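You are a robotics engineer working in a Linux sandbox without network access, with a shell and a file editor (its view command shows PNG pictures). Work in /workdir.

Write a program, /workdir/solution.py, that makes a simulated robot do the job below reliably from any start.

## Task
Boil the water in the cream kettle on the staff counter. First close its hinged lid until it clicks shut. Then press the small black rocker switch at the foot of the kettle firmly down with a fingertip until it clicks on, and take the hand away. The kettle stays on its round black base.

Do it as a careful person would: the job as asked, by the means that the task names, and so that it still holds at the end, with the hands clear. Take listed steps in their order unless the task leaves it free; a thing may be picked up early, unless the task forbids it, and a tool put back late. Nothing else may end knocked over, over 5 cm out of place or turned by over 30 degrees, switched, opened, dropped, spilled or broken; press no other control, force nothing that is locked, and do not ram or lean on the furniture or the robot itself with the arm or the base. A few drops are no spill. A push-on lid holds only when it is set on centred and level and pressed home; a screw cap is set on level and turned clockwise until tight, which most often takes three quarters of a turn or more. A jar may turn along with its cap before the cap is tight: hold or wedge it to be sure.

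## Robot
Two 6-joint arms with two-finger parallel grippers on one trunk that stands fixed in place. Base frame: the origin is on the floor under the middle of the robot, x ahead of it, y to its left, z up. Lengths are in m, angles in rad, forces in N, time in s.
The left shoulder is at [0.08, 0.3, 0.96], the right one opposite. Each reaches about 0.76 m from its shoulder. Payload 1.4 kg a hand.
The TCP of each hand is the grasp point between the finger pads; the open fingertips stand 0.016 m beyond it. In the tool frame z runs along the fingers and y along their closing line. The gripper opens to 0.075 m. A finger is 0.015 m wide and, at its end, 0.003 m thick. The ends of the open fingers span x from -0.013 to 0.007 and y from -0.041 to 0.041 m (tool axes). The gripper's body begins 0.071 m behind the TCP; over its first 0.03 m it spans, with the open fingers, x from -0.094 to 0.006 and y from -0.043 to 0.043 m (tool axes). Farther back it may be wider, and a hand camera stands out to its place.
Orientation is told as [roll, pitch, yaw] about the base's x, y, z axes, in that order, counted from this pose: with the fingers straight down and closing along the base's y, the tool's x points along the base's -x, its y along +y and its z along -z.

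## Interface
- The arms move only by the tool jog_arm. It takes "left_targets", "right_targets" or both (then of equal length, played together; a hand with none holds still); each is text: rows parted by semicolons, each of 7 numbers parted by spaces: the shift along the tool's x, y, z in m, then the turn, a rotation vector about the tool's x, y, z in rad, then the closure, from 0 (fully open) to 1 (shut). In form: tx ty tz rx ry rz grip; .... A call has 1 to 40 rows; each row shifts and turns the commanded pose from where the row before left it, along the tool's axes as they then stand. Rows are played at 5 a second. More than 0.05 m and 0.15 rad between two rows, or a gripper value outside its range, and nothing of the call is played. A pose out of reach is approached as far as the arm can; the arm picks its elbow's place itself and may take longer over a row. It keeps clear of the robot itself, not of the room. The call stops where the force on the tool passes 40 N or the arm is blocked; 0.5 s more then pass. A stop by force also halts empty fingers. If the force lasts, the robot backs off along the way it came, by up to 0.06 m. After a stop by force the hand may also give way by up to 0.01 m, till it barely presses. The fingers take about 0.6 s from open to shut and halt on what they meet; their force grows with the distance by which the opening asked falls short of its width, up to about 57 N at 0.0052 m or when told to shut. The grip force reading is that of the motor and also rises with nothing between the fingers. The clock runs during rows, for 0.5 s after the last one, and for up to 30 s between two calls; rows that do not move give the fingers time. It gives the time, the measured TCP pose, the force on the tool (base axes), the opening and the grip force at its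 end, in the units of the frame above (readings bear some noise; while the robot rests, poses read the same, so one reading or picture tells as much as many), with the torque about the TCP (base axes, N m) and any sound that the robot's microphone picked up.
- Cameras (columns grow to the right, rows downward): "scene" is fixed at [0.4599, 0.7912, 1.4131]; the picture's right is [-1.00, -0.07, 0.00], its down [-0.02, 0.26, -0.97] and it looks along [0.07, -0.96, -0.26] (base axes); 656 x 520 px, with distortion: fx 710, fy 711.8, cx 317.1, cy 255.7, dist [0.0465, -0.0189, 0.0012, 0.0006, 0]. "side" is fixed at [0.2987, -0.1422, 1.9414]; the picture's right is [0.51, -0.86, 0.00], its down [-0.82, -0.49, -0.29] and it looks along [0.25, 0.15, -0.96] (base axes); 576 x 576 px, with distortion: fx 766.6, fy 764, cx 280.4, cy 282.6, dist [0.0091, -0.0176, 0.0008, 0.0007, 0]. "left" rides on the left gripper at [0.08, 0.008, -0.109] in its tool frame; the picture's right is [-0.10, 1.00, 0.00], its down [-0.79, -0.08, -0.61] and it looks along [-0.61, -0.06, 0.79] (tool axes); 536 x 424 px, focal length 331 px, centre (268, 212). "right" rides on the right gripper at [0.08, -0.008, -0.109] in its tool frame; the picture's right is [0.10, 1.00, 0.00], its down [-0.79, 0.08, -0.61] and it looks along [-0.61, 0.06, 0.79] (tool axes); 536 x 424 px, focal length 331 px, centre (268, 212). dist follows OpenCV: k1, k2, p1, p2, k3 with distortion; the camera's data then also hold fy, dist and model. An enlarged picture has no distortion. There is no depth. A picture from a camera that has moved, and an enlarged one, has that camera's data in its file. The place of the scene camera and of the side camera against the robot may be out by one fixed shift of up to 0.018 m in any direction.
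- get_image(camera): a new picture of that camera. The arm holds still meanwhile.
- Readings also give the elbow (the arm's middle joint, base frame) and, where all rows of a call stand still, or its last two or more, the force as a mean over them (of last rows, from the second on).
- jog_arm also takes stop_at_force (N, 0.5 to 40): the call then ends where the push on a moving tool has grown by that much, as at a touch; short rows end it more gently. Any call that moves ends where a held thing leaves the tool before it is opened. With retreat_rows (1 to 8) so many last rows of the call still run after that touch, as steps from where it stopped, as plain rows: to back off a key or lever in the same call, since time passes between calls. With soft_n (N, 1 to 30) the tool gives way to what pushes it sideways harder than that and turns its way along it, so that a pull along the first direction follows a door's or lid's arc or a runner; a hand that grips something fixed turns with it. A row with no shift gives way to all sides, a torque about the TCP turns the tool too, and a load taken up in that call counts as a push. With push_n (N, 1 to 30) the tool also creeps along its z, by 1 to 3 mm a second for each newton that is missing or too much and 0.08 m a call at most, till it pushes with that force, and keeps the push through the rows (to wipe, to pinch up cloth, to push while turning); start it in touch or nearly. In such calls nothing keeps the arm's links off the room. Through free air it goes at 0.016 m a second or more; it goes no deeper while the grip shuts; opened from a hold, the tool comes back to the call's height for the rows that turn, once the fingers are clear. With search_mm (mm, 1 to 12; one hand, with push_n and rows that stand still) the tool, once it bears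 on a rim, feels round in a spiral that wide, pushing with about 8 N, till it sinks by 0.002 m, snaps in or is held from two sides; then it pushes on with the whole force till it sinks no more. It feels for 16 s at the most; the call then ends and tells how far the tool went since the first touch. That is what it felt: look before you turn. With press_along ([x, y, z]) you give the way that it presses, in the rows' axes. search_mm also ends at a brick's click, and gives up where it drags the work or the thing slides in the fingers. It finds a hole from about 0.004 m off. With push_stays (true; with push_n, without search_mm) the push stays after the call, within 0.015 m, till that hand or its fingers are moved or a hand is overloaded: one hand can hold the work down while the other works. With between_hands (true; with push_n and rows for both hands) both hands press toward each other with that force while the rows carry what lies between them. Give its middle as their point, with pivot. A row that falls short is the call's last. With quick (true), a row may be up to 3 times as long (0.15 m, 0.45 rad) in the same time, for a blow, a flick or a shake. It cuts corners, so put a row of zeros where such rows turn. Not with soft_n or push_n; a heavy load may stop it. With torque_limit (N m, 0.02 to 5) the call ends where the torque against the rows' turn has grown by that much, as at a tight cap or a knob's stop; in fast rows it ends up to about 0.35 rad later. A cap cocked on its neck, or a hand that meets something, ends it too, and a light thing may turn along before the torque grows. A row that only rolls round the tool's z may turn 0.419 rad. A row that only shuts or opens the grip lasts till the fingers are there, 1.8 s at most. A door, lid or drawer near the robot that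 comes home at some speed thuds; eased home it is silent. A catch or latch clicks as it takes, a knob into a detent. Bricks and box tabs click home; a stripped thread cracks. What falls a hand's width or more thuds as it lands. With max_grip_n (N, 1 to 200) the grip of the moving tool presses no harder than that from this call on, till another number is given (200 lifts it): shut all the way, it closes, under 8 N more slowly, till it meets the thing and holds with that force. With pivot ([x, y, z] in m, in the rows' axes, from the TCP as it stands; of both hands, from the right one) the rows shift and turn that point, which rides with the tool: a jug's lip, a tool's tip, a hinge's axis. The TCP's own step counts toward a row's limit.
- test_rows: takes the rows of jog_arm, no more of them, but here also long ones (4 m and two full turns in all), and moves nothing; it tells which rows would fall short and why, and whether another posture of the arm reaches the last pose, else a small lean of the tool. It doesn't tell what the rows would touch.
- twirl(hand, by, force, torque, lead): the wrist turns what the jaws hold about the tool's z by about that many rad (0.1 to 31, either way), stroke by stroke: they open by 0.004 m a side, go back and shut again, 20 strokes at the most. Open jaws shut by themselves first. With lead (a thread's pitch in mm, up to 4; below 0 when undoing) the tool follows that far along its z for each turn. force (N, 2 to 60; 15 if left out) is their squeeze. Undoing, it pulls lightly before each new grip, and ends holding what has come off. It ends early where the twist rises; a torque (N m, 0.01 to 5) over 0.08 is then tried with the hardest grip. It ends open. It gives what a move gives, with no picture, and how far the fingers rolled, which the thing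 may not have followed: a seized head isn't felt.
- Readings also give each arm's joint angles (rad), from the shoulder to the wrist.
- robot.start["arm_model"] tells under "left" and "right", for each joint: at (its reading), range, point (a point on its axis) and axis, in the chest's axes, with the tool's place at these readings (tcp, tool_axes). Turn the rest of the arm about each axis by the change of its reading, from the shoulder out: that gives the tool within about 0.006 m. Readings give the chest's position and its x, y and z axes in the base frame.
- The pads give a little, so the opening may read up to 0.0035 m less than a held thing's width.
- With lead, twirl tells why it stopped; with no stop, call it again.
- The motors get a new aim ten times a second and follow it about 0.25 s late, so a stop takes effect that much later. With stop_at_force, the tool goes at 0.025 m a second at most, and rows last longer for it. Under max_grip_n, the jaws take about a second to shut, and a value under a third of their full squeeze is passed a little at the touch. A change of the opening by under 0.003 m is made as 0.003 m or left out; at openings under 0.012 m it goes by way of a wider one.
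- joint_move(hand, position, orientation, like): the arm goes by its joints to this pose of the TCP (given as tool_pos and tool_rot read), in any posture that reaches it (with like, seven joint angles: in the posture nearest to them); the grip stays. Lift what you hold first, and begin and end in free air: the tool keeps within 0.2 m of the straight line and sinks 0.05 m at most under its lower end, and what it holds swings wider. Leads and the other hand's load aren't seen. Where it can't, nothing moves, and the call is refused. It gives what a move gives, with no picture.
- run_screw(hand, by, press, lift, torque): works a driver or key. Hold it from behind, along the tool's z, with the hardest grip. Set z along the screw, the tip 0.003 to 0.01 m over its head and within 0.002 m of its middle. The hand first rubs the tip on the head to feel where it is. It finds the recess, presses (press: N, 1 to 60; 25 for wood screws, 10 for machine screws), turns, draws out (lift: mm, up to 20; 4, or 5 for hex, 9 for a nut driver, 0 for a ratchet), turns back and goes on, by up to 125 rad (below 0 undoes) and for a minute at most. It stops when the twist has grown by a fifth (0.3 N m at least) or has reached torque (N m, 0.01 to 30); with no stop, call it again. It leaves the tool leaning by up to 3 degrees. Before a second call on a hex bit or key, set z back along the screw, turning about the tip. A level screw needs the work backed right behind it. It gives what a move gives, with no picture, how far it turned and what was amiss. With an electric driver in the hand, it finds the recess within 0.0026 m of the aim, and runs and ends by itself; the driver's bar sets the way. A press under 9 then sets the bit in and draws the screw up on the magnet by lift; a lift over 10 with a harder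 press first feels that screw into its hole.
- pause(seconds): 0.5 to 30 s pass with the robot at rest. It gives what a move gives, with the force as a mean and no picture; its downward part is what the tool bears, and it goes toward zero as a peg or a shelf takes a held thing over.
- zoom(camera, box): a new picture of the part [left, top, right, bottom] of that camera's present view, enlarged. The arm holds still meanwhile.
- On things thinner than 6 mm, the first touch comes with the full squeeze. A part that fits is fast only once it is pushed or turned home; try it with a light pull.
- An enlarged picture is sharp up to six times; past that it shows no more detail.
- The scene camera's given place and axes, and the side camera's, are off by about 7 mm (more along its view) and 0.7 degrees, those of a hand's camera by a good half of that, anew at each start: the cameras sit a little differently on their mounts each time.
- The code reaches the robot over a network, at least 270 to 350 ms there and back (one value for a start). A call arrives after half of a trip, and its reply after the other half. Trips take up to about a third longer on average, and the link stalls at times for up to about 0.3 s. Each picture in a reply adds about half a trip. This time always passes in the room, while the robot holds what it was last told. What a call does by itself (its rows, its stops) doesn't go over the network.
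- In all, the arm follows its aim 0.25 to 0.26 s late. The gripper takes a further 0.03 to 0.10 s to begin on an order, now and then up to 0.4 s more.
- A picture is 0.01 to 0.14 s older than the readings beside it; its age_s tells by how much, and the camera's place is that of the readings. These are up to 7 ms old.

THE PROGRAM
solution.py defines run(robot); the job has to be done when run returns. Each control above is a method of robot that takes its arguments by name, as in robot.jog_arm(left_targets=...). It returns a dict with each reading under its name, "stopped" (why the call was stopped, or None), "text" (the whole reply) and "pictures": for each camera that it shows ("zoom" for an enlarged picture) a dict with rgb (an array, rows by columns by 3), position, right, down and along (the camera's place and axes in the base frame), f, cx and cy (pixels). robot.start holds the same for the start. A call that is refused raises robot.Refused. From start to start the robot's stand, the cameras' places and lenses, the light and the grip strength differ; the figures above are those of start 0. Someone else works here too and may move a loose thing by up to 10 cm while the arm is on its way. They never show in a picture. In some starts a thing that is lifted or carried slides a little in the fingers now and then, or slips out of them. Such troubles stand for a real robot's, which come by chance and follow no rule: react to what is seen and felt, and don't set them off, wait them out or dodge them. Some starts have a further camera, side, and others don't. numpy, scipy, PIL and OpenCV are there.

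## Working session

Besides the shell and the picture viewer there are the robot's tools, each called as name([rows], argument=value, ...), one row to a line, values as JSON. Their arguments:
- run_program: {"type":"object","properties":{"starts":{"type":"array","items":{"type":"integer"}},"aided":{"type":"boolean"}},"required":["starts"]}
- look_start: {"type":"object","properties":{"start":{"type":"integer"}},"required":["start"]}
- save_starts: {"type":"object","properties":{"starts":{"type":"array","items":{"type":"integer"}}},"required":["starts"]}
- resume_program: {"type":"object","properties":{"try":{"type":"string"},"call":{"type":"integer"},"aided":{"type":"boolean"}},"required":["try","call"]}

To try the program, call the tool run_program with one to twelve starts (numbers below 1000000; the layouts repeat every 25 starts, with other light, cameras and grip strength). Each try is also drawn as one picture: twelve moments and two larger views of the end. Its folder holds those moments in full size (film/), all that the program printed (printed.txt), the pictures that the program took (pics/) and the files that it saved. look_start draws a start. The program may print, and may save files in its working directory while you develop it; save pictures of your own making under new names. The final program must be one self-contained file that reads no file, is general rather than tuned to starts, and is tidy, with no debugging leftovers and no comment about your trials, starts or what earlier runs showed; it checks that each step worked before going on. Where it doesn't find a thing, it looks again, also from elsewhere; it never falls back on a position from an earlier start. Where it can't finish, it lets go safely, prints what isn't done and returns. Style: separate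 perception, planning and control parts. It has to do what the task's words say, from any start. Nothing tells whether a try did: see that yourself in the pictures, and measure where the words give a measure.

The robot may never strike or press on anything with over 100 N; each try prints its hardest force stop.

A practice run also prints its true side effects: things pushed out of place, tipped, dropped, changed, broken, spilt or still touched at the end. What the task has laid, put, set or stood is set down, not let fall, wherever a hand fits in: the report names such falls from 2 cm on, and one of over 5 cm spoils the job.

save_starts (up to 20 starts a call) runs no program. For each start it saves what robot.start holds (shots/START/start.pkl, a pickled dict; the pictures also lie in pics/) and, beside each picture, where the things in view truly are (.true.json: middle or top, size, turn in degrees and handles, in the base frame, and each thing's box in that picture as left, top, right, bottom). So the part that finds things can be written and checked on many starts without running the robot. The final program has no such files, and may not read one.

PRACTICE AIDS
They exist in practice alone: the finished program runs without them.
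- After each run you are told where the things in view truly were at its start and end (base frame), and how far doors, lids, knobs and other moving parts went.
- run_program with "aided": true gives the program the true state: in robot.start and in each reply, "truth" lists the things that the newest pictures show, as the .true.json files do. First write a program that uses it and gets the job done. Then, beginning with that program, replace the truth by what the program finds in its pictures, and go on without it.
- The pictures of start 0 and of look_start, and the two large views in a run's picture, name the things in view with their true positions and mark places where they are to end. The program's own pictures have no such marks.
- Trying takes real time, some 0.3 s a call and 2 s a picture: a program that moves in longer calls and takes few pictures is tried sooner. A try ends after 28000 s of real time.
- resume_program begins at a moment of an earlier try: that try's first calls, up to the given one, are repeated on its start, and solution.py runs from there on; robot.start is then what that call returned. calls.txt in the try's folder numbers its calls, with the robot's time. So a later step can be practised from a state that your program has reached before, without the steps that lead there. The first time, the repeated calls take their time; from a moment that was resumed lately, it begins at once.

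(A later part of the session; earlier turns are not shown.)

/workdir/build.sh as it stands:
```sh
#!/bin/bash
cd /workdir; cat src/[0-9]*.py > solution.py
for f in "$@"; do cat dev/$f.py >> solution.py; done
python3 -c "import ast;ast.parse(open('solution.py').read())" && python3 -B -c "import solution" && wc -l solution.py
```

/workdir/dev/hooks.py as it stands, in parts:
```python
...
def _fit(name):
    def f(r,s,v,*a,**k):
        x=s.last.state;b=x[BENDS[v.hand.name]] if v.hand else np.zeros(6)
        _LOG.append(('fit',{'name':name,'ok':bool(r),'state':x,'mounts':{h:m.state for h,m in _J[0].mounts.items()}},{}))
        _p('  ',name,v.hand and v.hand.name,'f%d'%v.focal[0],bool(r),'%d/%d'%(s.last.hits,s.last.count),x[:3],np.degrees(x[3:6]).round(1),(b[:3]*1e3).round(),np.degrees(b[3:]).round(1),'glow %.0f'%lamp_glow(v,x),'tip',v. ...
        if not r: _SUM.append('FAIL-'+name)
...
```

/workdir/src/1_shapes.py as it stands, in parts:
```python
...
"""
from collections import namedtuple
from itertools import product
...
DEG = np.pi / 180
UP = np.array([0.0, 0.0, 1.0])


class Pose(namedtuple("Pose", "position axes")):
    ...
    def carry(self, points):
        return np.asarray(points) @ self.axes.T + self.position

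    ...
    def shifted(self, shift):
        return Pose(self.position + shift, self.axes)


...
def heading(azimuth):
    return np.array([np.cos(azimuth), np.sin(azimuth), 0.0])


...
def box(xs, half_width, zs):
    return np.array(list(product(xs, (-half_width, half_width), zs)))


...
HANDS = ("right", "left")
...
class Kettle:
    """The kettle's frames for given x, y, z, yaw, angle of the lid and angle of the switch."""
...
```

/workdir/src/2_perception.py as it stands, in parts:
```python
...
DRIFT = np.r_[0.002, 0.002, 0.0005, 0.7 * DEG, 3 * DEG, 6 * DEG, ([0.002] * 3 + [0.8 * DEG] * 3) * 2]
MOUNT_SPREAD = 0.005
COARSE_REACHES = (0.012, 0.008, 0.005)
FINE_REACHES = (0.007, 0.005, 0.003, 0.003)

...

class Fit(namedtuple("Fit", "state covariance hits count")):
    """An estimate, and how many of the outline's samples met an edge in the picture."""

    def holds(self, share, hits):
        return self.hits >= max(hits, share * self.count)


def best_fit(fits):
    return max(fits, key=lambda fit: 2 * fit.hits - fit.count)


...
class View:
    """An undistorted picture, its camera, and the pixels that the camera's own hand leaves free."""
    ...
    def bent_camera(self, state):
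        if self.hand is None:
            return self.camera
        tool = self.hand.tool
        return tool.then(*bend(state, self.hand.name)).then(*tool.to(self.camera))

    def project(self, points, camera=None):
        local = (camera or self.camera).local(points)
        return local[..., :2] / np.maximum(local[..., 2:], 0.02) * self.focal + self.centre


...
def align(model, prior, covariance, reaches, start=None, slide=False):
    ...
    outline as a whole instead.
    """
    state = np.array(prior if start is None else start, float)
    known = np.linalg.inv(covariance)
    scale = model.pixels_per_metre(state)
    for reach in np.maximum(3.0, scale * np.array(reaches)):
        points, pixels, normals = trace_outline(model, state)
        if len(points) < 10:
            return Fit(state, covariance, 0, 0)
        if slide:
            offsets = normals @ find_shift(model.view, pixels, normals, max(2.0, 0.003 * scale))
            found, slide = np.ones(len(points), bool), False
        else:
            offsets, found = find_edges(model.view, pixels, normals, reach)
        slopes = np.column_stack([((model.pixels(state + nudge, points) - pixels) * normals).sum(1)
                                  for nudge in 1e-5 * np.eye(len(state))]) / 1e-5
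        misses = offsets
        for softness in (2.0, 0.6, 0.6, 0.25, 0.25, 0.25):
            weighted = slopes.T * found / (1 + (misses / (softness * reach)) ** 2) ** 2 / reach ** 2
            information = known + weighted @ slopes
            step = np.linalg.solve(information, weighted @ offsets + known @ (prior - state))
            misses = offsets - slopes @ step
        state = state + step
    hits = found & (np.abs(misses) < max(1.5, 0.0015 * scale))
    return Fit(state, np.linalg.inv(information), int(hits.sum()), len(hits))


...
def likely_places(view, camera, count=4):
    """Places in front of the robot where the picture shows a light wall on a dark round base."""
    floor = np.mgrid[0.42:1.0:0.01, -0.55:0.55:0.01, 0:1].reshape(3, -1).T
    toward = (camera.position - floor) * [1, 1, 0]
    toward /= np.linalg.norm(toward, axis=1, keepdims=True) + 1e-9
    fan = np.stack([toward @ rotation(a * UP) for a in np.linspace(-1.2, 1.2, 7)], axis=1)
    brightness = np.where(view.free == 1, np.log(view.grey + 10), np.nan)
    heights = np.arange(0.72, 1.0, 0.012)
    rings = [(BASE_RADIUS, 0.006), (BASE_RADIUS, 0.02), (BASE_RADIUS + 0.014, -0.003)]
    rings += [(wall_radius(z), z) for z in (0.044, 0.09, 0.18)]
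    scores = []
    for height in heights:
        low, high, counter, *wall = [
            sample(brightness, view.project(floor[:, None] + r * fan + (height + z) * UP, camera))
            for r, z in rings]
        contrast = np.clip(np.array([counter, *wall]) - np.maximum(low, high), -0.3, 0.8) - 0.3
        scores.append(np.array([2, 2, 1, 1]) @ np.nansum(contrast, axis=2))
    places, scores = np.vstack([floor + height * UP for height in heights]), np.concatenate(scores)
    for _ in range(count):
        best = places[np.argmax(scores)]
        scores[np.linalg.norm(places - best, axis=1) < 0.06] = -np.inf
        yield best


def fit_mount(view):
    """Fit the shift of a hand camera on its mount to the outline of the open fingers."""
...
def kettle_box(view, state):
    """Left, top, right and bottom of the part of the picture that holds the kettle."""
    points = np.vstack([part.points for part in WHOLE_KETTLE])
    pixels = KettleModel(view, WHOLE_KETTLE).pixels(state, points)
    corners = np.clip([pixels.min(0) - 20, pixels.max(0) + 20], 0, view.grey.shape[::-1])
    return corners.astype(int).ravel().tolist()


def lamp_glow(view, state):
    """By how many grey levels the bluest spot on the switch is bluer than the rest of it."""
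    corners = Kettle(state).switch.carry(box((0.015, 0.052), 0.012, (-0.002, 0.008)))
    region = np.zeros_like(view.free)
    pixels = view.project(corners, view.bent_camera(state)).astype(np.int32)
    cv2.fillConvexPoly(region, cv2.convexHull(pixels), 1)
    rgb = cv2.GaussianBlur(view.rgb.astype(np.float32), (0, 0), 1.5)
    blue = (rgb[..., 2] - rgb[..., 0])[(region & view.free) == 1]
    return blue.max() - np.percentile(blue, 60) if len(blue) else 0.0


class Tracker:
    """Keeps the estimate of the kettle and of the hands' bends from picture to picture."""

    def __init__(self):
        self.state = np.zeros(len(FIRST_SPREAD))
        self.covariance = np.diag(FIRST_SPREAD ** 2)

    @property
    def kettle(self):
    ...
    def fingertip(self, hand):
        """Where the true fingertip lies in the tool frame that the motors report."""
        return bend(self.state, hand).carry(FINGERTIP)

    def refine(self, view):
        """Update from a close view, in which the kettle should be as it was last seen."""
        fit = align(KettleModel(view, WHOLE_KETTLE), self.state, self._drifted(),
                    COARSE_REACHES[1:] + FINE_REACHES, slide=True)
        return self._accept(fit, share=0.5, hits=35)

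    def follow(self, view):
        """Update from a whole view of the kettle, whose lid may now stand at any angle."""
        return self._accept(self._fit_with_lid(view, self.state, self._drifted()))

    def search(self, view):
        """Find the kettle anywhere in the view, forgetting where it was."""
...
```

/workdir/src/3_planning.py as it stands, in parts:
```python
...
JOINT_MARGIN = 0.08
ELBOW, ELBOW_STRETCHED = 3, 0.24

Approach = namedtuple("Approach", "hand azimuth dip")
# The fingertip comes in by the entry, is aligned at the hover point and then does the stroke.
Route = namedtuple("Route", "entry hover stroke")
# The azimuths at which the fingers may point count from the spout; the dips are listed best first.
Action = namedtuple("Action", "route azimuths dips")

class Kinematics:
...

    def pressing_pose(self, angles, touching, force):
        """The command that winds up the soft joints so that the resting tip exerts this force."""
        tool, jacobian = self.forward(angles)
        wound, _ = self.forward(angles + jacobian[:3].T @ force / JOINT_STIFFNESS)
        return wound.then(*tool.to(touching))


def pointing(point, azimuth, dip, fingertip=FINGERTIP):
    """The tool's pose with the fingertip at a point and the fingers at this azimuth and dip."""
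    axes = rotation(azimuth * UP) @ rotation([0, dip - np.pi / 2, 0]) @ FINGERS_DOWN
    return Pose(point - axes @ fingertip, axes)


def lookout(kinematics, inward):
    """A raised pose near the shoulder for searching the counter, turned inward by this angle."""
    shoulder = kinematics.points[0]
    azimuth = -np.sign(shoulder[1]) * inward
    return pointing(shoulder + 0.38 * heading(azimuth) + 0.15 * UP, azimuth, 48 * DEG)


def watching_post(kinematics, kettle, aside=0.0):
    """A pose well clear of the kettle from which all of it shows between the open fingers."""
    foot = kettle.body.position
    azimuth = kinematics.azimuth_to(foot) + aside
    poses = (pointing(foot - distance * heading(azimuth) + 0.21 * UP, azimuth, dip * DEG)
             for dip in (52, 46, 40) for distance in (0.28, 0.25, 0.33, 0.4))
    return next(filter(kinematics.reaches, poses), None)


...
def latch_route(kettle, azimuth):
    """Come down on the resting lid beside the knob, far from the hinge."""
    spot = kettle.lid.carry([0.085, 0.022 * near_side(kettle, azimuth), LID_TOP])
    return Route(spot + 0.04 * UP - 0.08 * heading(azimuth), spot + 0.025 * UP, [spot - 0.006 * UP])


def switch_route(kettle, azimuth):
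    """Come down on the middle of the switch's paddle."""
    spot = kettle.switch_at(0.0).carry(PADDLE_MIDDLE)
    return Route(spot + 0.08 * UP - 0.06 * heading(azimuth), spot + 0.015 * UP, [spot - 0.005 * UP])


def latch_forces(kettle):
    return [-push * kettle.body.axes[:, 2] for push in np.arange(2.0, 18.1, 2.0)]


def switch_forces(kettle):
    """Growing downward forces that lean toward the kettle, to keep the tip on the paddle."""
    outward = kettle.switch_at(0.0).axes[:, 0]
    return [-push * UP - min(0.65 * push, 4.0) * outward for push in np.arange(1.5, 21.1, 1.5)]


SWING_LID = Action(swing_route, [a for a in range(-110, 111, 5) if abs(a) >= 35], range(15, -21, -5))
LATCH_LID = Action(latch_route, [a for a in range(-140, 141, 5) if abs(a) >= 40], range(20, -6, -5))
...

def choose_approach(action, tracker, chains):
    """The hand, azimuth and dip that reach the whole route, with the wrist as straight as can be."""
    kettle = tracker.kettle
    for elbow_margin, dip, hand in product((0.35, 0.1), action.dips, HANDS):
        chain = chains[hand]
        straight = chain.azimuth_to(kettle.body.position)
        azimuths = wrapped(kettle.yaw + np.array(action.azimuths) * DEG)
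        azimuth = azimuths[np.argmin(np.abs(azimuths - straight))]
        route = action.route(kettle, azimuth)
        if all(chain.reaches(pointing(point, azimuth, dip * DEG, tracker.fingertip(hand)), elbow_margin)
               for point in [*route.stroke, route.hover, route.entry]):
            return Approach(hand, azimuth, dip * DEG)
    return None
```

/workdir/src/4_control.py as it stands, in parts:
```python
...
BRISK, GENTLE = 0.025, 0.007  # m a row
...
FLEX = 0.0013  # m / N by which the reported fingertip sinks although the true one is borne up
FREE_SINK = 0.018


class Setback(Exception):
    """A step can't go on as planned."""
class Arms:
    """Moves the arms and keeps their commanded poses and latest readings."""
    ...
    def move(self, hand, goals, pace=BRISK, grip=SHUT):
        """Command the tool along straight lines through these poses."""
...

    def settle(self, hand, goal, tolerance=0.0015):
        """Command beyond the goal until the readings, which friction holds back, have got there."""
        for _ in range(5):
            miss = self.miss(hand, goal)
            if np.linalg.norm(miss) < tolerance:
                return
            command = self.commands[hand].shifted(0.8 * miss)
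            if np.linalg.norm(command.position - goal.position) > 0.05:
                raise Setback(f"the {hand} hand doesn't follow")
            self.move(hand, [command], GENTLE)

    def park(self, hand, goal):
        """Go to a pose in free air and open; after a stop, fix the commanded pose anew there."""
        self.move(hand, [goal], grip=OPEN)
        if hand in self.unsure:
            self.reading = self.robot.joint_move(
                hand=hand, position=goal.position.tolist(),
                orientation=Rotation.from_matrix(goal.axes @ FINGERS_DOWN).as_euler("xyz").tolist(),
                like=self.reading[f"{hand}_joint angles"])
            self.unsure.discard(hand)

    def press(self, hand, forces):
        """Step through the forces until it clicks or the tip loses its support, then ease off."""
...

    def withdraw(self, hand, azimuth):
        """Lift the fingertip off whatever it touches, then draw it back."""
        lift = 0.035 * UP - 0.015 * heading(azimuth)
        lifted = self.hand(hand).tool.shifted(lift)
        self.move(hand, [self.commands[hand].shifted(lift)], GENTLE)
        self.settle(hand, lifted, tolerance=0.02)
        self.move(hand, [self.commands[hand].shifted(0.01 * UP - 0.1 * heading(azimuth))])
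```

run_program(starts=[0,1,2], aided=true)

```text
start 0: the program ran to its end; ended at 100 s after 71 calls; force stops 0; side effects: none; picture: runs/008_start0/film.png
truly, at the start (base frame, m): kettle lid middle [0.691, -0.103, 1.132], turned to 81.8 degrees (shut 0.0, open 82.0); kettle switch middle [0.593, -0.105, 0.898], turned to -0.0 degrees (shut 0.0, open 14.0); mug middle [0.72, -0.4, 0.907], turned -155.0 degrees; microwave timer dial middle [0.74, 0.326, 0.957], turned to 0.0 degrees (shut 0.0, open 300.0); kettle middle [0.69, -0.081, 0.974], turned -90.0 degrees; microwave power dial middle [0.74, 0.326, 1.054], turned to 180.0 degrees (shut 0.0, open 180.0); kettle base middle [0.69, -0.05, 0.871], turned -90.0 degrees; mug middle [0.72, -0.55, 0.907], turned -129.0 degrees; spoon drawer middle [0.718, 0.5, 0.718], slid to 0.0 (shut 0.0, open 0.36)
truly, at the end (base frame, m): kettle lid middle [0.691, -0.053, 1.075], turned to -0.0 degrees (shut 0.0, open 82.0); kettle switch middle [0.595, -0.105, 0.889], turned to 14.0 degrees (shut 0.0, open 14.0); kettle middle [0.69, -0.081, 0.974], turned -90.0 degrees; kettle base middle [0.69, -0.05, 0.871], turned -90.0 degrees; microwave power dial middle [0.74, 0.326, 1.054], turned to 180.0 degrees (shut 0.0, open 180.0); microwave timer dial middle [0.74, 0.326, 0.957], turned to 0.0 degrees (shut 0.0, open 300.0); mug middle [0.72, -0.4, 0.907], turned -155.0 degrees
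truly, parts that move: kettle lid turns from 0 (shut) to 82 (open) degrees: 81.8 at the start, -0 to 81.8 on the way, -0 at the end; kettle switch turns from 0 (shut) to 14 (open) degrees: -0 at the start, -0 to 14 on the way, 14 at the end; microwave timer dial turns from 0 (shut) to 300 (open) degrees: 0 at the start, 0 to 0 on the way, 0 at the end; microwave power dial turns from 0 (shut) to 180 (open) degrees: 180 at the start, 180 to 180 on the way, 180 at the end; spoon drawer slides from 0 (shut) to 360 (open) mm: 0 at the start, 0 to 0 on the way, 0 at the end
Done: the lid is latched and the kettle is switched on.
| swing r15 | latch r15 [ 23.9  16.  226.3] 14.0N c1 [ 26.8  20.6 221.4] | switch r48 sw[105.2   0.9  43. ] 7.5N c1 sw[105.8  -0.1  33.5] t 99.2

start 1: the program ran to its end; ended at 105 s after 78 calls; force stops 0; side effects: none; picture: runs/008_start1/film.png
truly, at the start (base frame, m): kettle lid middle [0.691, -0.003, 1.132], turned to 81.8 degrees (shut 0.0, open 82.0); kettle switch middle [0.593, -0.005, 0.898], turned to -0.0 degrees (shut 0.0, open 14.0); mug middle [0.72, -0.3, 0.907], turned -155.0 degrees; mug middle [0.72, -0.45, 0.907], turned -129.0 degrees; microwave timer dial middle [0.74, 0.427, 0.957], turned to 0.0 degrees (shut 0.0, open 300.0); kettle base middle [0.69, 0.05, 0.871], turned -90.0 degrees; microwave power dial middle [0.74, 0.427, 1.054], turned to 180.0 degrees (shut 0.0, open 180.0); kettle middle [0.69, 0.019, 0.974], turned -90.0 degrees
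truly, at the end (base frame, m): kettle lid middle [0.691, 0.047, 1.075], turned to -0.0 degrees (shut 0.0, open 82.0); kettle switch middle [0.595, -0.005, 0.889], turned to 14.0 degrees (shut 0.0, open 14.0); kettle middle [0.69, 0.019, 0.974], turned -90.0 degrees; kettle base middle [0.69, 0.05, 0.871], turned -90.0 degrees; mug middle [0.72, -0.3, 0.907], turned -155.0 degrees; microwave power dial middle [0.74, 0.427, 1.054], turned to 180.0 degrees (shut 0.0, open 180.0); microwave timer dial middle [0.74, 0.427, 0.957], turned to 0.0 degrees (shut 0.0, open 300.0)
truly, parts that move: kettle lid turns from 0 (shut) to 82 (open) degrees: 81.8 at the start, -0 to 81.8 on the way, -0 at the end; kettle switch turns from 0 (shut) to 14 (open) degrees: -0 at the start, -0 to 14 on the way, 14 at the end; microwave timer dial turns from 0 (shut) to 300 (open) degrees: 0 at the start, 0 to 0 on the way, 0 at the end; microwave power dial turns from 0 (shut) to 180 (open) degrees: 180 at the start, 180 to 180 on the way, 180 at the end
Done: the lid is latched and the kettle is switched on.
| swing r10 | latch l20 [ 20.   17.1 226.1] 12.0N c1 [ 27.9  20.3 220. ] | switch r48 sw[109.2   0.4  41.4] 9.0N c1 sw[111.7  -0.2  32.3] t 103.9

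start 2: the program ran to its end; ended at 100 s after 75 calls; force stops 0; side effects: none; picture: runs/008_start2/film.png
truly, at the start (base frame, m): kettle lid middle [0.691, -0.053, 1.132], turned to 81.8 degrees (shut 0.0, open 82.0); kettle switch middle [0.593, -0.055, 0.898], turned to -0.0 degrees (shut 0.0, open 14.0); mug middle [0.72, -0.35, 0.907], turned -155.0 degrees; mug middle [0.72, -0.5, 0.907], turned -129.0 degrees; kettle middle [0.69, -0.031, 0.974], turned -90.0 degrees; kettle base middle [0.69, 0.0, 0.871], turned -90.0 degrees; spoon drawer middle [0.718, 0.55, 0.718], slid to 0.0 (shut 0.0, open 0.36)
truly, at the end (base frame, m): kettle lid middle [0.691, -0.003, 1.075], turned to -0.0 degrees (shut 0.0, open 82.0); kettle switch middle [0.595, -0.055, 0.889], turned to 14.0 degrees (shut 0.0, open 14.0); kettle middle [0.69, -0.031, 0.974], turned -90.0 degrees; kettle base middle [0.69, 0.0, 0.871], turned -90.0 degrees; microwave power dial middle [0.74, 0.377, 1.054], turned to 180.0 degrees (shut 0.0, open 180.0); microwave timer dial middle [0.74, 0.377, 0.957], turned to 0.0 degrees (shut 0.0, open 300.0); mug middle [0.72, -0.35, 0.907], turned -155.0 degrees
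truly, parts that move: kettle lid turns from 0 (shut) to 82 (open) degrees: 81.8 at the start, -0 to 81.8 on the way, -0 at the end; kettle switch turns from 0 (shut) to 14 (open) degrees: -0 at the start, -0 to 14 on the way, 14 at the end; spoon drawer slides from 0 (shut) to 360 (open) mm: 0 at the start, 0 to 0 on the way, 0 at the end; microwave power dial turns from 0 (shut) to 180 (open) degrees: 180 at the start, 180 to 180 on the way, 180 at the end; microwave timer dial turns from 0 (shut) to 300 (open) degrees: 0 at the start, 0 to 0 on the way, 0 at the end
Done: the lid is latched and the kettle is switched on.
| swing r15 | latch l15 [ 19.9  14.6 225.3] 8.0N c1 [ 25.4  18.4 221.5] | switch r48 sw[108.    0.6  50.7] 9.0N c1 sw[109.9   0.1  35.5] t 98.9
```

```bash
cd /workdir && cut -c1-175 runs/008_start2/trace.txt; grep -h -E "follow .* f[4-9]|follow .* f1" runs/008_start[01]/trace.txt | cut -c1-175; ls runs/008_start2; du -sh runs/008_start2
```

```text
     move right 3.2 [ 403.3 -139.6 1063. ] [0.4, -0.1, -2.4] 
     move left 6.2 [ 403.1  142.5 1062.2] [1.4, -1.1, 0.0] 
   search right f331 True 245/268 [ 0.695 -0.001  0.86 ] [89.7 82.3  0. ] [0. 0. 0.] [ 0.2 -1.3 -0.3] glow 7 tip [-138.9  288.   205.7] true 81.8 -0.0
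     move right 8.8 [-120.8  249.7  212.9] [-6.9, -2.8, -6.1] 
   follow right f331 True 270/293 [ 0.696 -0.001  0.861] [89.7 82.3  0.4] [0. 0. 0.] [ 0.2 -1.5 -0.3] glow 6 tip [-120.7  249.9  212.4] true 81.8 -0.0
   follow right f418 True 335/369 [ 0.696 -0.001  0.861] [89.7 82.1  1.2] [0. 0. 0.] [ 0.3 -1.6 -0.4] glow 5 tip [-120.7  250.   212.1] true 81.8 -0.0
     move left 11.2 [123.4 253.3 210. ] [-6.5, 2.6, -6.5] 
   follow left f331 True 253/257 [0.693 0.007 0.863] [90.7 80.5  0.2] [ 0. -1.  2.] [-2.4  0.8  1.9] glow 2 tip [126.9 245.4 204.5] true 81.8 -0.0
   follow left f417 True 324/329 [0.693 0.006 0.864] [90.7 81.2  0.5] [ 1. -0.  2.] [-2.4  0.7  2. ] glow 2 tip [127.3 245.3 204. ] true 81.8 -0.0
swing_route ('right', 26, 15)
     move right 14.6 [-139.   121.7  303.6] [0.5, 0.6, 2.2] 
   refine right f331 True 81/85 [0.694 0.006 0.864] [90.9 81.6  0.5] [-1.  2. -2.] [-0.9 -1.7 -1.1] glow 0 tip [-136.6  125.   304. ] true 81.8 -0.0
     move right 17.6 [-99.   30.  299.3] [-10.6, -4.1, -5.7] 
   refine right f331 True 103/127 [0.694 0.007 0.864] [90.9 81.2  0.5] [-2.  1. -1.] [-0.9 -1.6 -1.1] glow 0 tip [-100.    28.6  299.4] true 81.8 -0.0
     move right 19.1 [-97.2  29.  297. ] [-5.8, -2.3, -2.0] 
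     move right 24.2 [  3.1  31.  255.1] [4.5, 2.3, 4.0] 
     move right 26.3 [  0.9  40.3 270.3] [-2.7, -2.4, -3.5] 
     move right 27.7 [ -2.7  45.6 293.3] [-3.9, -2.7, -3.1] 
     move right 29.5 [-44.4 135.  299. ] [6.8, 3.6, 4.7] 
     move right 31.8 [-109.   253.5  211.3] [5.9, 2.7, 2.5] 
     move right 32.9 [-109.4  253.3  211.2] [1.1, 1.4, 0.9] 
   follow right f331 True 266/285 [0.693 0.006 0.864] [90.6  2.1  1.1] [-3.  2. -2.] [-0.6 -1.4 -1.4] glow 5 tip [-110.6  252.   211.5] true 2.9 0.0
   follow right f527 True 399/439 [0.693 0.006 0.864] [90.6  2.4  2.3] [-3.  2. -2.] [-0.5 -1.4 -1.6] glow 6 tip [-110.5  251.8  211.4] true 2.9 0.0
     move left 35.1 [128.6 248.6 204.2] [-4.8, 2.9, -6.1] 
   follow left f331 True 246/259 [0.693 0.006 0.864] [90.6  3.   0.3] [-0. -1.  3.] [-2.3  0.8  2. ] glow 2 tip [128.5 248.4 203.8] true 2.9 0.0
   follow left f539 True 386/425 [0.693 0.006 0.864] [90.7  3.1  0.6] [-0. -0.  3.] [-2.3  0.8  2.1] glow 2 tip [129.  248.1 203.5] true 2.9 0.0
latch_route ('left', -24, 15)
     move left 38.5 [ 57.8  99.8 267.2] [-3.9, 1.3, -0.7] 
   refine left f331 True 112/134 [0.692 0.008 0.865] [90.7  3.2  0.6] [ 2. -0.  2.] [-2.3  1.2  2.3] glow 0 tip [ 57.5 100.1 264. ] true 2.9 0.0
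     move left 41.1 [ 20.7  24.9 258.6] [-10.1, 4.7, -6.0] 
   refine left f331 True 166/179 [0.691 0.008 0.865] [90.6  2.8  0.6] [ 3. -0.  2.] [-2.5  1.2  2.4] glow 0 tip [ 21.5  25.  257.8] true 2.9 0.0
     move left 42.6 [ 22.2  23.6 255.1] [-2.9, -0.2, -0.1] 
     move left 43.7 [ 23.3  22.1 248.3] [0.1, -0.3, 1.3] 
     move left 44.7 [ 23.9  21.2 249.7] [-10.1, 3.4, -4.2] 
     move left 45.7 [ 23.3  21.1 251.8] [-7.2, 3.1, -3.3] 
     move left 47.6 [ 19.9  14.6 225.3] [7.1, -3.6, 2.9] 
    F [-0. -0. -2.]
     move left 49.2 [ 21.4  14.8 223.2] [1.9, -0.9, 3.3] 
    F [-0. -0. -4.]
     move left 50.8 [ 24.   15.7 221.7] [6.0, -3.0, 6.2] 
    F [-0. -0. -6.]
     move left 52.5 [ 27.9  17.1 218.6] [-2.4, 0.8, 4.0] 
    F [-0. -0. -8.]
     move left 54.1 [ 29.9  18.1 214.7] [4.1, -0.5, 9.9] click
     move left 56.5 [ 25.4  18.4 221.5] [-5.5, 2.4, -2.1] 
     move left 58.6 [ 30.3  28.8 236. ] [5.0, -2.6, -0.3] 
     move left 60.0 [ 31.6  32.5 261.1] [-5.1, 1.9, -4.5] 
     move left 61.8 [ 71.3 122.9 272.6] [7.8, -1.7, 4.8] 
     move left 64.0 [130.5 252.  205.8] [-0.9, -0.1, -1.5] 
     move right 65.1 [-110.8  251.5  211.7] [4.8, 1.9, 3.4] 
   follow right f331 True 271/321 [0.692 0.008 0.865] [90.6 -0.8  1.2] [-3.  3. -3.] [-0.7 -1.4 -1.7] glow 5 tip [-111.   251.7  211.7] true -0.0 0.0
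   follow right f533 True 425/492 [0.691 0.007 0.865] [90.7 -0.3  2.8] [-3.  3. -3.] [-0.6 -1.3 -1.7] glow 6 tip [-110.4  251.8  212.3] true -0.0 0.0
     move left 67.3 [130.9 251.9 205.8] [0.1, -0.1, -0.8] 
   follow left f331 True 256/277 [0.691 0.008 0.865] [90.6  0.4  0.6] [ 2. -0.  0.] [-2.4  0.7  2.2] glow 3 tip [129.7 250.6 207.9] true -0.0 0.0
   follow left f548 True 401/446 [0.691 0.008 0.865] [90.7  0.2  0.5] [ 2. -0.  1.] [-2.4  0.7  2.2] glow 2 tip [130.  250.4 207.8] true -0.0 0.0
switch_route ('right', 26, 48)
     move right 70.5 sw[175.5  -8.2 121.1] [-4.9, -2.2, -0.6] 
   refine right f331 True 324/351 [0.691 0.008 0.865] [90.7  0.2  0.8] [-3.  4. -3.] [-0.8 -1.2 -1.7] glow 7 tip sw[175.4  -9.2 120.9] true -0.0 0.0
     move right 73.3 sw[113.4  -1.4  59.2] [-8.3, -2.2, -0.7] 
   refine right f331 True 331/367 [0.691 0.007 0.865] [90.7  0.2  1.2] [-3.  5. -3.] [-0.6 -1.1 -1.8] glow 10 tip sw[113.4  -2.3  59.1] true -0.0 0.0
     move right 74.8 sw[108.6  -0.   60. ] [-6.9, -2.9, -1.2] 
     move right 75.9 sw[107.7   0.   59.2] [1.2, 2.0, 2.2] 
     move right 76.9 sw[111.8  -0.7  48.9] [2.9, 2.2, 1.3] 
     move right 77.9 sw[112.1  -0.4  51.1] [-3.0, -0.8, -2.1] 
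     move right 78.9 sw[110.2  -0.   58.6] [-3.8, -1.4, -2.1] 
     move right 80.3 sw[108.    0.6  50.7] [1.4, 1.3, 2.5] 
    F [ 0.8  0.5 -1.5]
     move right 81.6 sw[109.6  -1.4  42.1] [5.2, 2.4, 6.0] 
    F [ 1.7  1.  -3. ]
     move right 82.8 sw[109.4  -0.8  41.9] [1.7, 0.7, 3.0] 
    F [ 2.5  1.5 -4.5]
     move right 84.0 sw[109.3  -0.7  41.4] [-2.7, -1.8, 3.8] 
    F [ 3.4  2.  -6. ]
     move right 85.2 sw[108.5  -1.4  40.8] [-4.5, -1.9, 5.4] 
    F [ 3.4  2.  -7.5]
     move right 86.5 sw[108.7  -1.8  40. ] [-0.6, -0.2, 7.6] 
    F [ 3.4  2.  -9. ]
     move right 87.7 sw[110.   -1.6  30.6] [-0.3, -0.9, 8.7] click
     move right 89.7 sw[109.9   0.1  35.5] [9.8, 4.8, 0.9] 
     move right 91.8 sw[121.2  -1.1  69.9] [6.5, 3.4, 1.7] 
     move right 93.6 sw[223.4  -8.9  83.9] [5.6, 3.0, 0.9] 
     move right 95.6 [-112.9  250.4  212.4] [0.3, 0.0, -3.1] 
     move right 96.6 [-113.   250.3  212.3] [-0.8, -0.3, -2.7] 
   follow right f331 True 273/319 [0.691 0.006 0.865] [90.2 -1.   1.3] [-3.  5. -4.] [-0.1 -1.3 -1.1] glow 24 tip [-115.9  248.6  212.7] true -0.0 14.0
   follow right f535 True 417/501 [0.691 0.006 0.865] [90.2 -0.6  1.4] [-3.  5. -4.] [-0.1 -1.2 -1. ] glow 43 tip [-115.8  248.6  212.8] true -0.0 14.0
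     move left 98.9 [128.6 251.  207.8] [1.0, 0.4, 1.0] 
   follow left f331 True 257/284 [0.69  0.006 0.865] [90.2  0.3 13.7] [1. 1. 0.] [-2.3  0.8  2.3] glow 21 tip [129.1 250.6 208.2] true -0.0 14.0
   follow left f548 True 403/449 [0.69  0.006 0.865] [90.4  0.2 14.8] [2. 1. 1.] [-2.2  0.8  2.4] glow 43 tip [129.8 250.4 208. ] true -0.0 14.0
   follow right f430 True 300/322 [ 0.692 -0.052  0.866] [88.4 81.8  1.6] [-0.  0.  0.] [-1.2  1.1  0.9] glow 11 tip [-103.8  264.   209.4] true 81.8 -0.0
   follow left f424 True 369/387 [ 0.691 -0.049  0.865] [89.6 82.   0.2] [ 1.  1. -2.] [-1.6  0.2  5.7] glow 5 tip [137.  244.3 213.5] true 81.8 -0.0
   follow right f543 True 373/413 [ 0.689 -0.043  0.866] [90.3  2.3  1.7] [-0. -4.  1.] [-2.3  1.1 -0.7] glow 12 tip [-101.4  261.4  204.7] true 2.9 0.0
   follow left f543 True 426/462 [ 0.689 -0.043  0.866] [90.4  3.5  0.4] [ 2. -1. -4.] [-1.7  0.4  5.5] glow 4 tip [139.3 245.6 208.9] true 2.9 0.0
   follow right f550 True 399/469 [ 0.686 -0.045  0.868] [90.2 -0.2  2.3] [ 1. -4. -2.] [-2.2  1.2 -0.6] glow 12 tip [-100.6  261.8  203.1] true -0.0 0.0
   follow left f550 True 436/469 [ 0.686 -0.045  0.867] [90.2  0.4  0.3] [ 1. -2. -6.] [-1.7  0.6  5.6] glow 4 tip [139.3 245.5 209.8] true -0.0 0.0
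   follow right f554 True 380/465 [ 0.686 -0.045  0.867] [90.1 -0.4 -1.1] [-0. -3. -3.] [-2.   1.4 -0.2] glow 37 tip [-104.7  263.1  204.7] true -0.0 14.0
   follow left f554 True 430/470 [ 0.686 -0.045  0.867] [90.1  0.4 14. ] [ 1. -2. -6.] [-1.6  0.6  5.7] glow 40 tip [139.7 246.8 210.2] true -0.0 14.0
   follow right f427 True 341/368 [0.693 0.053 0.862] [90.6 81.   1.1] [0. 0. 0.] [ 0.1 -0.7 -0. ] glow 5 tip [-133.   245.3  213.3] true 81.8 -0.0
   follow left f426 True 343/365 [0.694 0.051 0.864] [89.9 81.7 -0.1] [-0. -1.  2.] [-1.1  1.5 -1.5] glow 6 tip [103.4 266.2 205.3] true 81.8 -0.0
   follow right f539 True 400/440 [0.693 0.052 0.865] [90.3  2.4  1.6] [-2.  2. -0.] [ 0.1 -0.6  0. ] glow 5 tip [-129.5  244.9  213.6] true 2.9 0.0
   follow left f541 True 392/436 [0.693 0.052 0.865] [90.5  3.3 -0.2] [-2. -2.  1.] [-1.1  1.7 -1.7] glow 7 tip [103.7 262.8 207.9] true 2.9 0.0
   follow right f548 True 399/493 [0.691 0.053 0.865] [90.4 -0.5  1.5] [-3.  3. -2.] [ 0.  -0.4 -0.1] glow 6 tip [-129.5  244.6  214.4] true -0.0 0.0
   follow left f546 True 388/437 [0.69  0.053 0.865] [90.5  0.4 -0.4] [-1. -1. -0.] [-1.3  1.9 -1.9] glow 8 tip [107.3 260.7 202.9] true -0.0 0.0
   follow right f548 True 385/493 [0.69  0.052 0.865] [90.1 -0.3  1.5] [-2.  5. -3.] [ 0.4 -0.3  0.4] glow 54 tip [-132.4  243.1  209. ] true -0.0 14.0
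   follow left f546 True 389/432 [0.69  0.052 0.865] [90.2  0.4 14.3] [-2. -0. -0.] [-1.2  2.  -1.8] glow 41 tip [107.  260.9 203.2] true -0.0 14.0
calls.txt
film
film.png
log.pkl
pics
printed.txt
solution.py
trace.txt
31M	runs/008_start2
```

View /workdir/runs/008_start2/film.png

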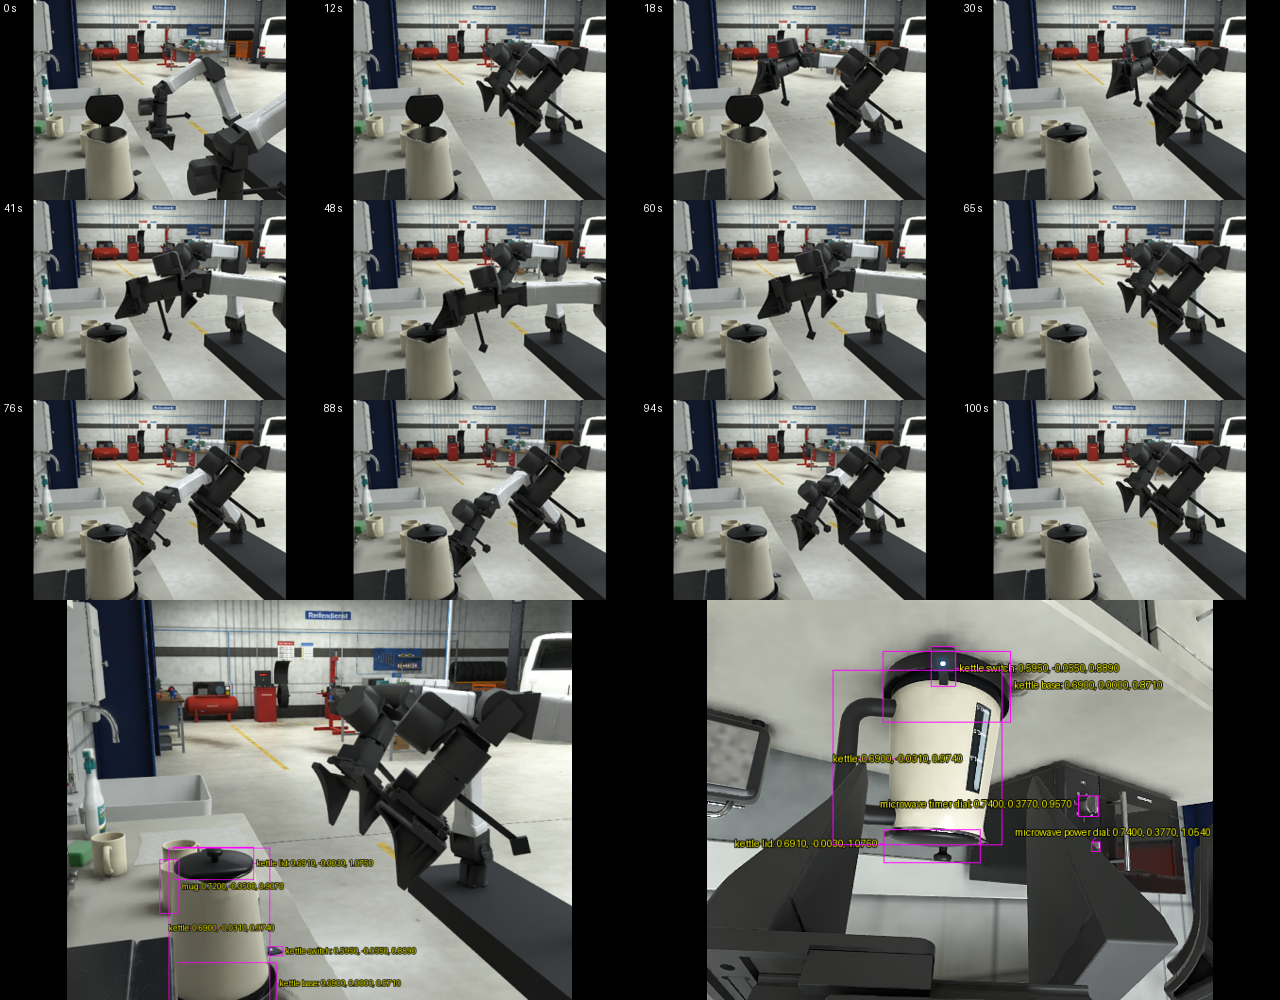

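```bash
cd /workdir && python3 - <<'E'
def sub(p,*pairs):
    s=open(p).read()
    for a,b in pairs:
        assert a in s,(p,a)
        s=s.replace(a,b)
    open(p,'w').write(s)
def between(p,a,b,new):
    s=open(p).read();i=s.index(a);j=s.index(b,i);open(p,'w').write(s[:i]+new+s[j:])
p='src/2_perception.py'
between(p,'def lamp_glow','class Tracker','''def lamp_glow(view, state):
    """By how many grey levels the bluest spot on the switch is bluer than its black plastic."""
    corners = Kettle(state).switch.carry(box((0.015, 0.052), 0.012, (-0.004, 0.008)))
    pixels = view.project(corners, view.bent_camera(state)).astype(np.int32)
    region = cv2.fillConvexPoly(np.zeros_like(view.free), cv2.convexHull(pixels), 1) & view.free
    if not region.any():
        return 0.0
    red, green, blue = cv2.GaussianBlur(view.rgb.astype(np.float32), (0, 0), 1.5)[region == 1].T
    return (blue - red).max() - (blue - red)[green <= np.percentile(green, 30)].mean()


''')
sub(p,('''class Fit(namedtuple("Fit", "state covariance hits count")):
    """An estimate, and how many of the outline's samples met an edge in the picture."""

    def holds(self, share, hits):
        return self.hits >= max(hits, share * self.count)
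''','''class Fit(namedtuple("Fit", "state covariance surprise hits count")):
    """An estimate, its distance from the prior, and how many of the outline's samples met an edge."""

    def holds(self, share, hits):
        return self.hits >= max(hits, share * self.count) and self.surprise < MOST_SURPRISE
'''),('return Fit(state, covariance, 0, 0)','return Fit(state, covariance, np.inf, 0, 0)'),
('''    return Fit(state, np.linalg.inv(information), int''','''    surprise = np.sqrt((state - prior) @ known @ (state - prior))
    return Fit(state, np.linalg.inv(information), surprise, int'''),
('MOUNT_SPREAD = 0.005\n','MOUNT_SPREAD = 0.005\nMOST_SURPRISE = 6.0  # standard deviations\n'))
p='src/3_planning.py'
sub(p,('"route azimuths dips"','"purpose route forces azimuths dips"'),
("spot + 0.025 * UP, [spot - 0.006 * UP])","spot + 0.02 * UP, [spot])"),
("return Route(spot + 0.08 * UP - 0.06 * heading(azimuth), spot + 0.015 * UP, [spot - 0.005 * UP])","return Route(spot + 0.08 * UP - 0.08 * heading(azimuth), spot + 0.015 * UP, [spot])"),
("np.arange(1.5, 21.1, 1.5)","np.arange(1.5, 18.1, 1.5)"))
between(p,'def latch_forces','def switch_forces','''def latch_forces(kettle):
    """Growing downward forces that lean toward the hinge, to keep the tip on the domed lid."""
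    return [-push * (UP + 0.08 * heading(kettle.yaw)) for push in np.arange(2.0, 20.1, 2.0)]


''')
between(p,'SWING_LID =','def choose_approach','''SWING_LID = Action("swing the lid down", swing_route, None,
                   azimuths=np.r_[-110:-34, 35:111] * DEG, dips=np.arange(15, -21, -5) * DEG)
LATCH_LID = Action("press the lid shut", latch_route, latch_forces,
                   azimuths=np.r_[-140:-39, 40:141] * DEG, dips=np.arange(20, -6, -5) * DEG)
PRESS_SWITCH = Action("switch the kettle on", switch_route, switch_forces,
                      azimuths=np.r_[-100:-29] * DEG, dips=np.array([48, 52, 44, 40, 56, 36]) * DEG)
ACTIONS = (SWING_LID, LATCH_LID, PRESS_SWITCH)


''')
sub(p,("np.array(action.azimuths) * DEG","action.azimuths"),("azimuth, dip * DEG, tracker","azimuth, dip, tracker"),("Approach(hand, azimuth, dip * DEG)","Approach(hand, azimuth, dip)"),
("next(filter(kinematics.reaches, poses), None)","next(filter(kinematics.reaches, poses), lookout(kinematics, LOOKOUT_TURNS[0]))"),
("ELBOW, ELBOW_STRETCHED = 3, 0.24\n","ELBOW, ELBOW_STRETCHED = 3, 0.24\nLOOKOUT_TURNS = np.array([25, 5, 33, -15]) * DEG\nPOST_TURNS = np.array([0, 12, -12]) * DEG\n"))
p='src/4_control.py'
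between(p,'    def settle','    def park','''    def lower(self, hand, goal):
        """Step down until the fingertip is there or is borne up, steering it over the goal."""
        for _ in range(10):
            miss = self.miss(hand, goal)
            if miss @ UP > -0.001 or (goal.position - self.commands[hand].position) @ UP > 0.014:
                break
            self.move(hand, [self.commands[hand].shifted(0.8 * LEVEL * miss - 0.006 * UP)], GENTLE)
        if np.linalg.norm(self.miss(hand, goal)) > MOST_MISS:
            raise Setback("the fingertip didn't come down where it should")

''')
between(p,'    def press','    def withdraw','''    def press(self, hand, goal, forces):
        """Step through the forces until it clicks or the tip loses its support, then ease off."""
        angles = np.array(self.reading[f"{hand}_joint angles"])
        touching, clicks = self.commands[hand], self.clicks
        sideways, way_back = goal.axes[:, 1], []
        for force in forces:
            way_back.insert(0, self.commands[hand])
            touching = touching.shifted((self.miss(hand, goal) @ sideways) * sideways)
            self.move(hand, [self.chains[hand].pressing_pose(angles, touching, force)], GENTLE)
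            sunk = self.miss(hand, goal) @ UP
            if self.clicks > clicks or sunk > FREE_SINK + FLEX * np.linalg.norm(force):
                break
        self.move(hand, way_back)

''')
sub(p,('''        lifted = self.hand(hand).tool.shifted(lift)
        self.move(hand, [self.commands[hand].shifted(lift)], GENTLE)
        self.settle(hand, lifted, tolerance=0.02)
''','''        for _ in range(4):
            self.move(hand, [self.commands[hand].shifted(lift)], GENTLE)
            if self.miss(hand, clear) @ UP < 0.005:
                break
'''),('def withdraw(self, hand, azimuth):\n        """Lift the fingertip off whatever it touches, then draw it back."""','def withdraw(self, hand, clear, azimuth):\n        """Lift the fingertip at least as high as in the clear pose, then draw it back."""'),
("lift = 0.035 * UP - 0.015 * heading(azimuth)","lift = 0.03 * UP - 0.012 * heading(azimuth)"),
("FREE_SINK = 0.018\n","FREE_SINK = 0.015\nMOST_MISS = 0.011\n"))
sub('src/1_shapes.py',("UP = np.array([0.0, 0.0, 1.0])\n","UP = np.array([0.0, 0.0, 1.0])\nLEVEL = np.array([1.0, 1.0, 0.0])\n"))
sub('src/2_perception.py',("* [1, 1, 0]","* LEVEL"))
sub('dev/hooks.py',("'%d/%d'%(s.last.hits,s.last.count)","'%d/%d s%.1f'%(s.last.hits,s.last.count,s.last.surprise)"))
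E
cat > src/5_job.py <<'E'
# ----------------------------------------------------------------------------------------------
# The job
# ----------------------------------------------------------------------------------------------

LID_RESTING = 9 * DEG
LID_LATCHED, LID_LATCHED_UNHEARD = 2.0 * DEG, 0.8 * DEG
LAMP_LIT = 20.0
ATTEMPTS = 5


class Job:
    """Looks at the kettle, does the step that is due, and looks again until all is done."""

    def __init__(self, robot):
        self.robot, self.arms, self.tracker = robot, Arms(robot), Tracker()
        self.mounts = {hand: fit_mount(View(robot.start["pictures"][hand], self.arms.hand(hand)))
                       for hand in HANDS}
        self.remaining = ACTIONS
        self.attempts = Counter()

    def run(self):
        self.find_kettle()
        self.inspect()
        while self.remaining:
            action = self.remaining[0]
            if self.attempts[action.purpose] == ATTEMPTS:
                raise Setback(f"{ATTEMPTS} attempts had no effect")
            self.attempts[action.purpose] += 1
            try:
                self.perform(action)
            except Setback as setback:
                print(f"While trying to {action.purpose}, {setback}; looking again.")
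            self.inspect()

    def picture(self, camera, zoom_box=None):
        if zoom_box is None:
            return self.robot.get_image(camera=camera)["pictures"][camera]
        return self.robot.zoom(camera=camera, box=zoom_box)["pictures"]["zoom"]

    def view(self, camera, zoom_box=None):
        picture = self.picture(camera, zoom_box)
        if camera in HANDS:
            return View(picture, self.arms.hand(camera), self.mounts[camera].state)
        return View(picture)

    def find_kettle(self):
        """Search with the hand cameras from one lookout after another, and with the fixed ones."""
        fixed = [camera for camera in self.robot.start["pictures"] if camera not in HANDS]
        for inward in LOOKOUT_TURNS:
            for hand in HANDS:
                self.arms.park(hand, lookout(self.arms.chains[hand], inward))
                if not self.mounts[hand].holds(share=0.65, hits=90):
                    again = fit_mount(View(self.picture(hand), self.arms.hand(hand)))
                    self.mounts[hand] = best_fit([self.mounts[hand], again])
            if any(self.tracker.search(self.view(camera)) for camera in [*HANDS, *fixed]):
                return
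        raise Setback("the kettle isn't to be seen")

    def watch(self, hand, aside):
        """The lid's angle and the lamp's glow as seen from this hand's post, or None."""
        self.arms.park(hand, watching_post(self.arms.chains[hand], self.tracker.kettle, aside))
        view = self.view(hand)
        if not (self.tracker.follow(view) or self.tracker.search(view)):
            return None
        view = self.view(hand, kettle_box(view, self.tracker.state))
        if not self.tracker.follow(view):
            return None
        return self.tracker.kettle.lid_angle, lamp_glow(view, self.tracker.state)

    def inspect(self):
        """See from both sides which steps remain; look from elsewhere if the views disagree."""
        for aside in POST_TURNS:
            sights = [sight for sight in (self.watch(hand, aside) for hand in HANDS) if sight]
            if not sights:
                self.find_kettle()
                continue
            angles, glows = zip(*sights)
            if np.ptp(angles) < 3 * DEG + 0.2 * abs(min(angles)):
                self.remaining = self.steps_due(np.mean(angles), max(glows))
                return
        raise Setback("the lid and the switch aren't to be seen clearly")

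    def steps_due(self, lid_angle, glow):
        latched_below = LID_LATCHED if self.arms.clicks else LID_LATCHED_UNHEARD
        if lid_angle > LID_RESTING:
            return ACTIONS
        if lid_angle > latched_below or not self.attempts[LATCH_LID.purpose]:
            return LATCH_LID, PRESS_SWITCH
        return () if glow > LAMP_LIT else (PRESS_SWITCH,)

    def pose(self, approach, point):
        return pointing(point, approach.azimuth, approach.dip, self.tracker.fingertip(approach.hand))

    def confirm_kettle(self, hand):
        if not self.tracker.refine(self.view(hand)):
            raise Setback("the kettle didn't show where it had been")
        return self.tracker.kettle

    def perform(self, action):
        """Do one step with a fingertip, correcting the route on the way in, and come away again."""
        approach = choose_approach(action, self.tracker, self.arms.chains)
        if approach is None:
            raise Setback("neither hand reached")
        hand, azimuth, _ = approach
        route = action.route(self.tracker.kettle, azimuth)
        try:
            self.arms.move(hand, [self.pose(approach, route.entry)])
            route = action.route(self.confirm_kettle(hand), azimuth)
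            self.arms.move(hand, [self.pose(approach, route.hover)], 2 * GENTLE)
            route = action.route(self.confirm_kettle(hand), azimuth)
            stroke = [self.pose(approach, point) for point in route.stroke]
            if action.forces is None:
                self.arms.move(hand, stroke, GENTLE)
            else:
                self.arms.lower(hand, stroke[-1])
                kettle = self.confirm_kettle(next(other for other in HANDS if other != hand))
                self.arms.press(hand, stroke[-1], action.forces(kettle))
        finally:
            self.arms.withdraw(hand, self.pose(approach, route.hover), azimuth)
            self.arms.park(hand, watching_post(self.arms.chains[hand], self.tracker.kettle))

    def clear_hands(self):
        for hand in HANDS:
            with suppress(Setback, self.robot.Refused):
                self.arms.park(hand, lookout(self.arms.chains[hand], LOOKOUT_TURNS[0]))


def run(robot):
    job = Job(robot)
    try:
        job.run()
    except (Setback, robot.Refused) as reason:
        job.clear_hands()
        print(f"Not done: {', '.join(action.purpose for action in job.remaining)} ({reason}).")
    else:
        print("Done: the lid is latched, the kettle is switched on and the hands are clear.")
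E
sed -i 's/^from collections import namedtuple/from collections import Counter, namedtuple\nfrom contextlib import suppress/' src/1_shapes.py; ./build.sh hooks
```

```text
953 solution.py
```

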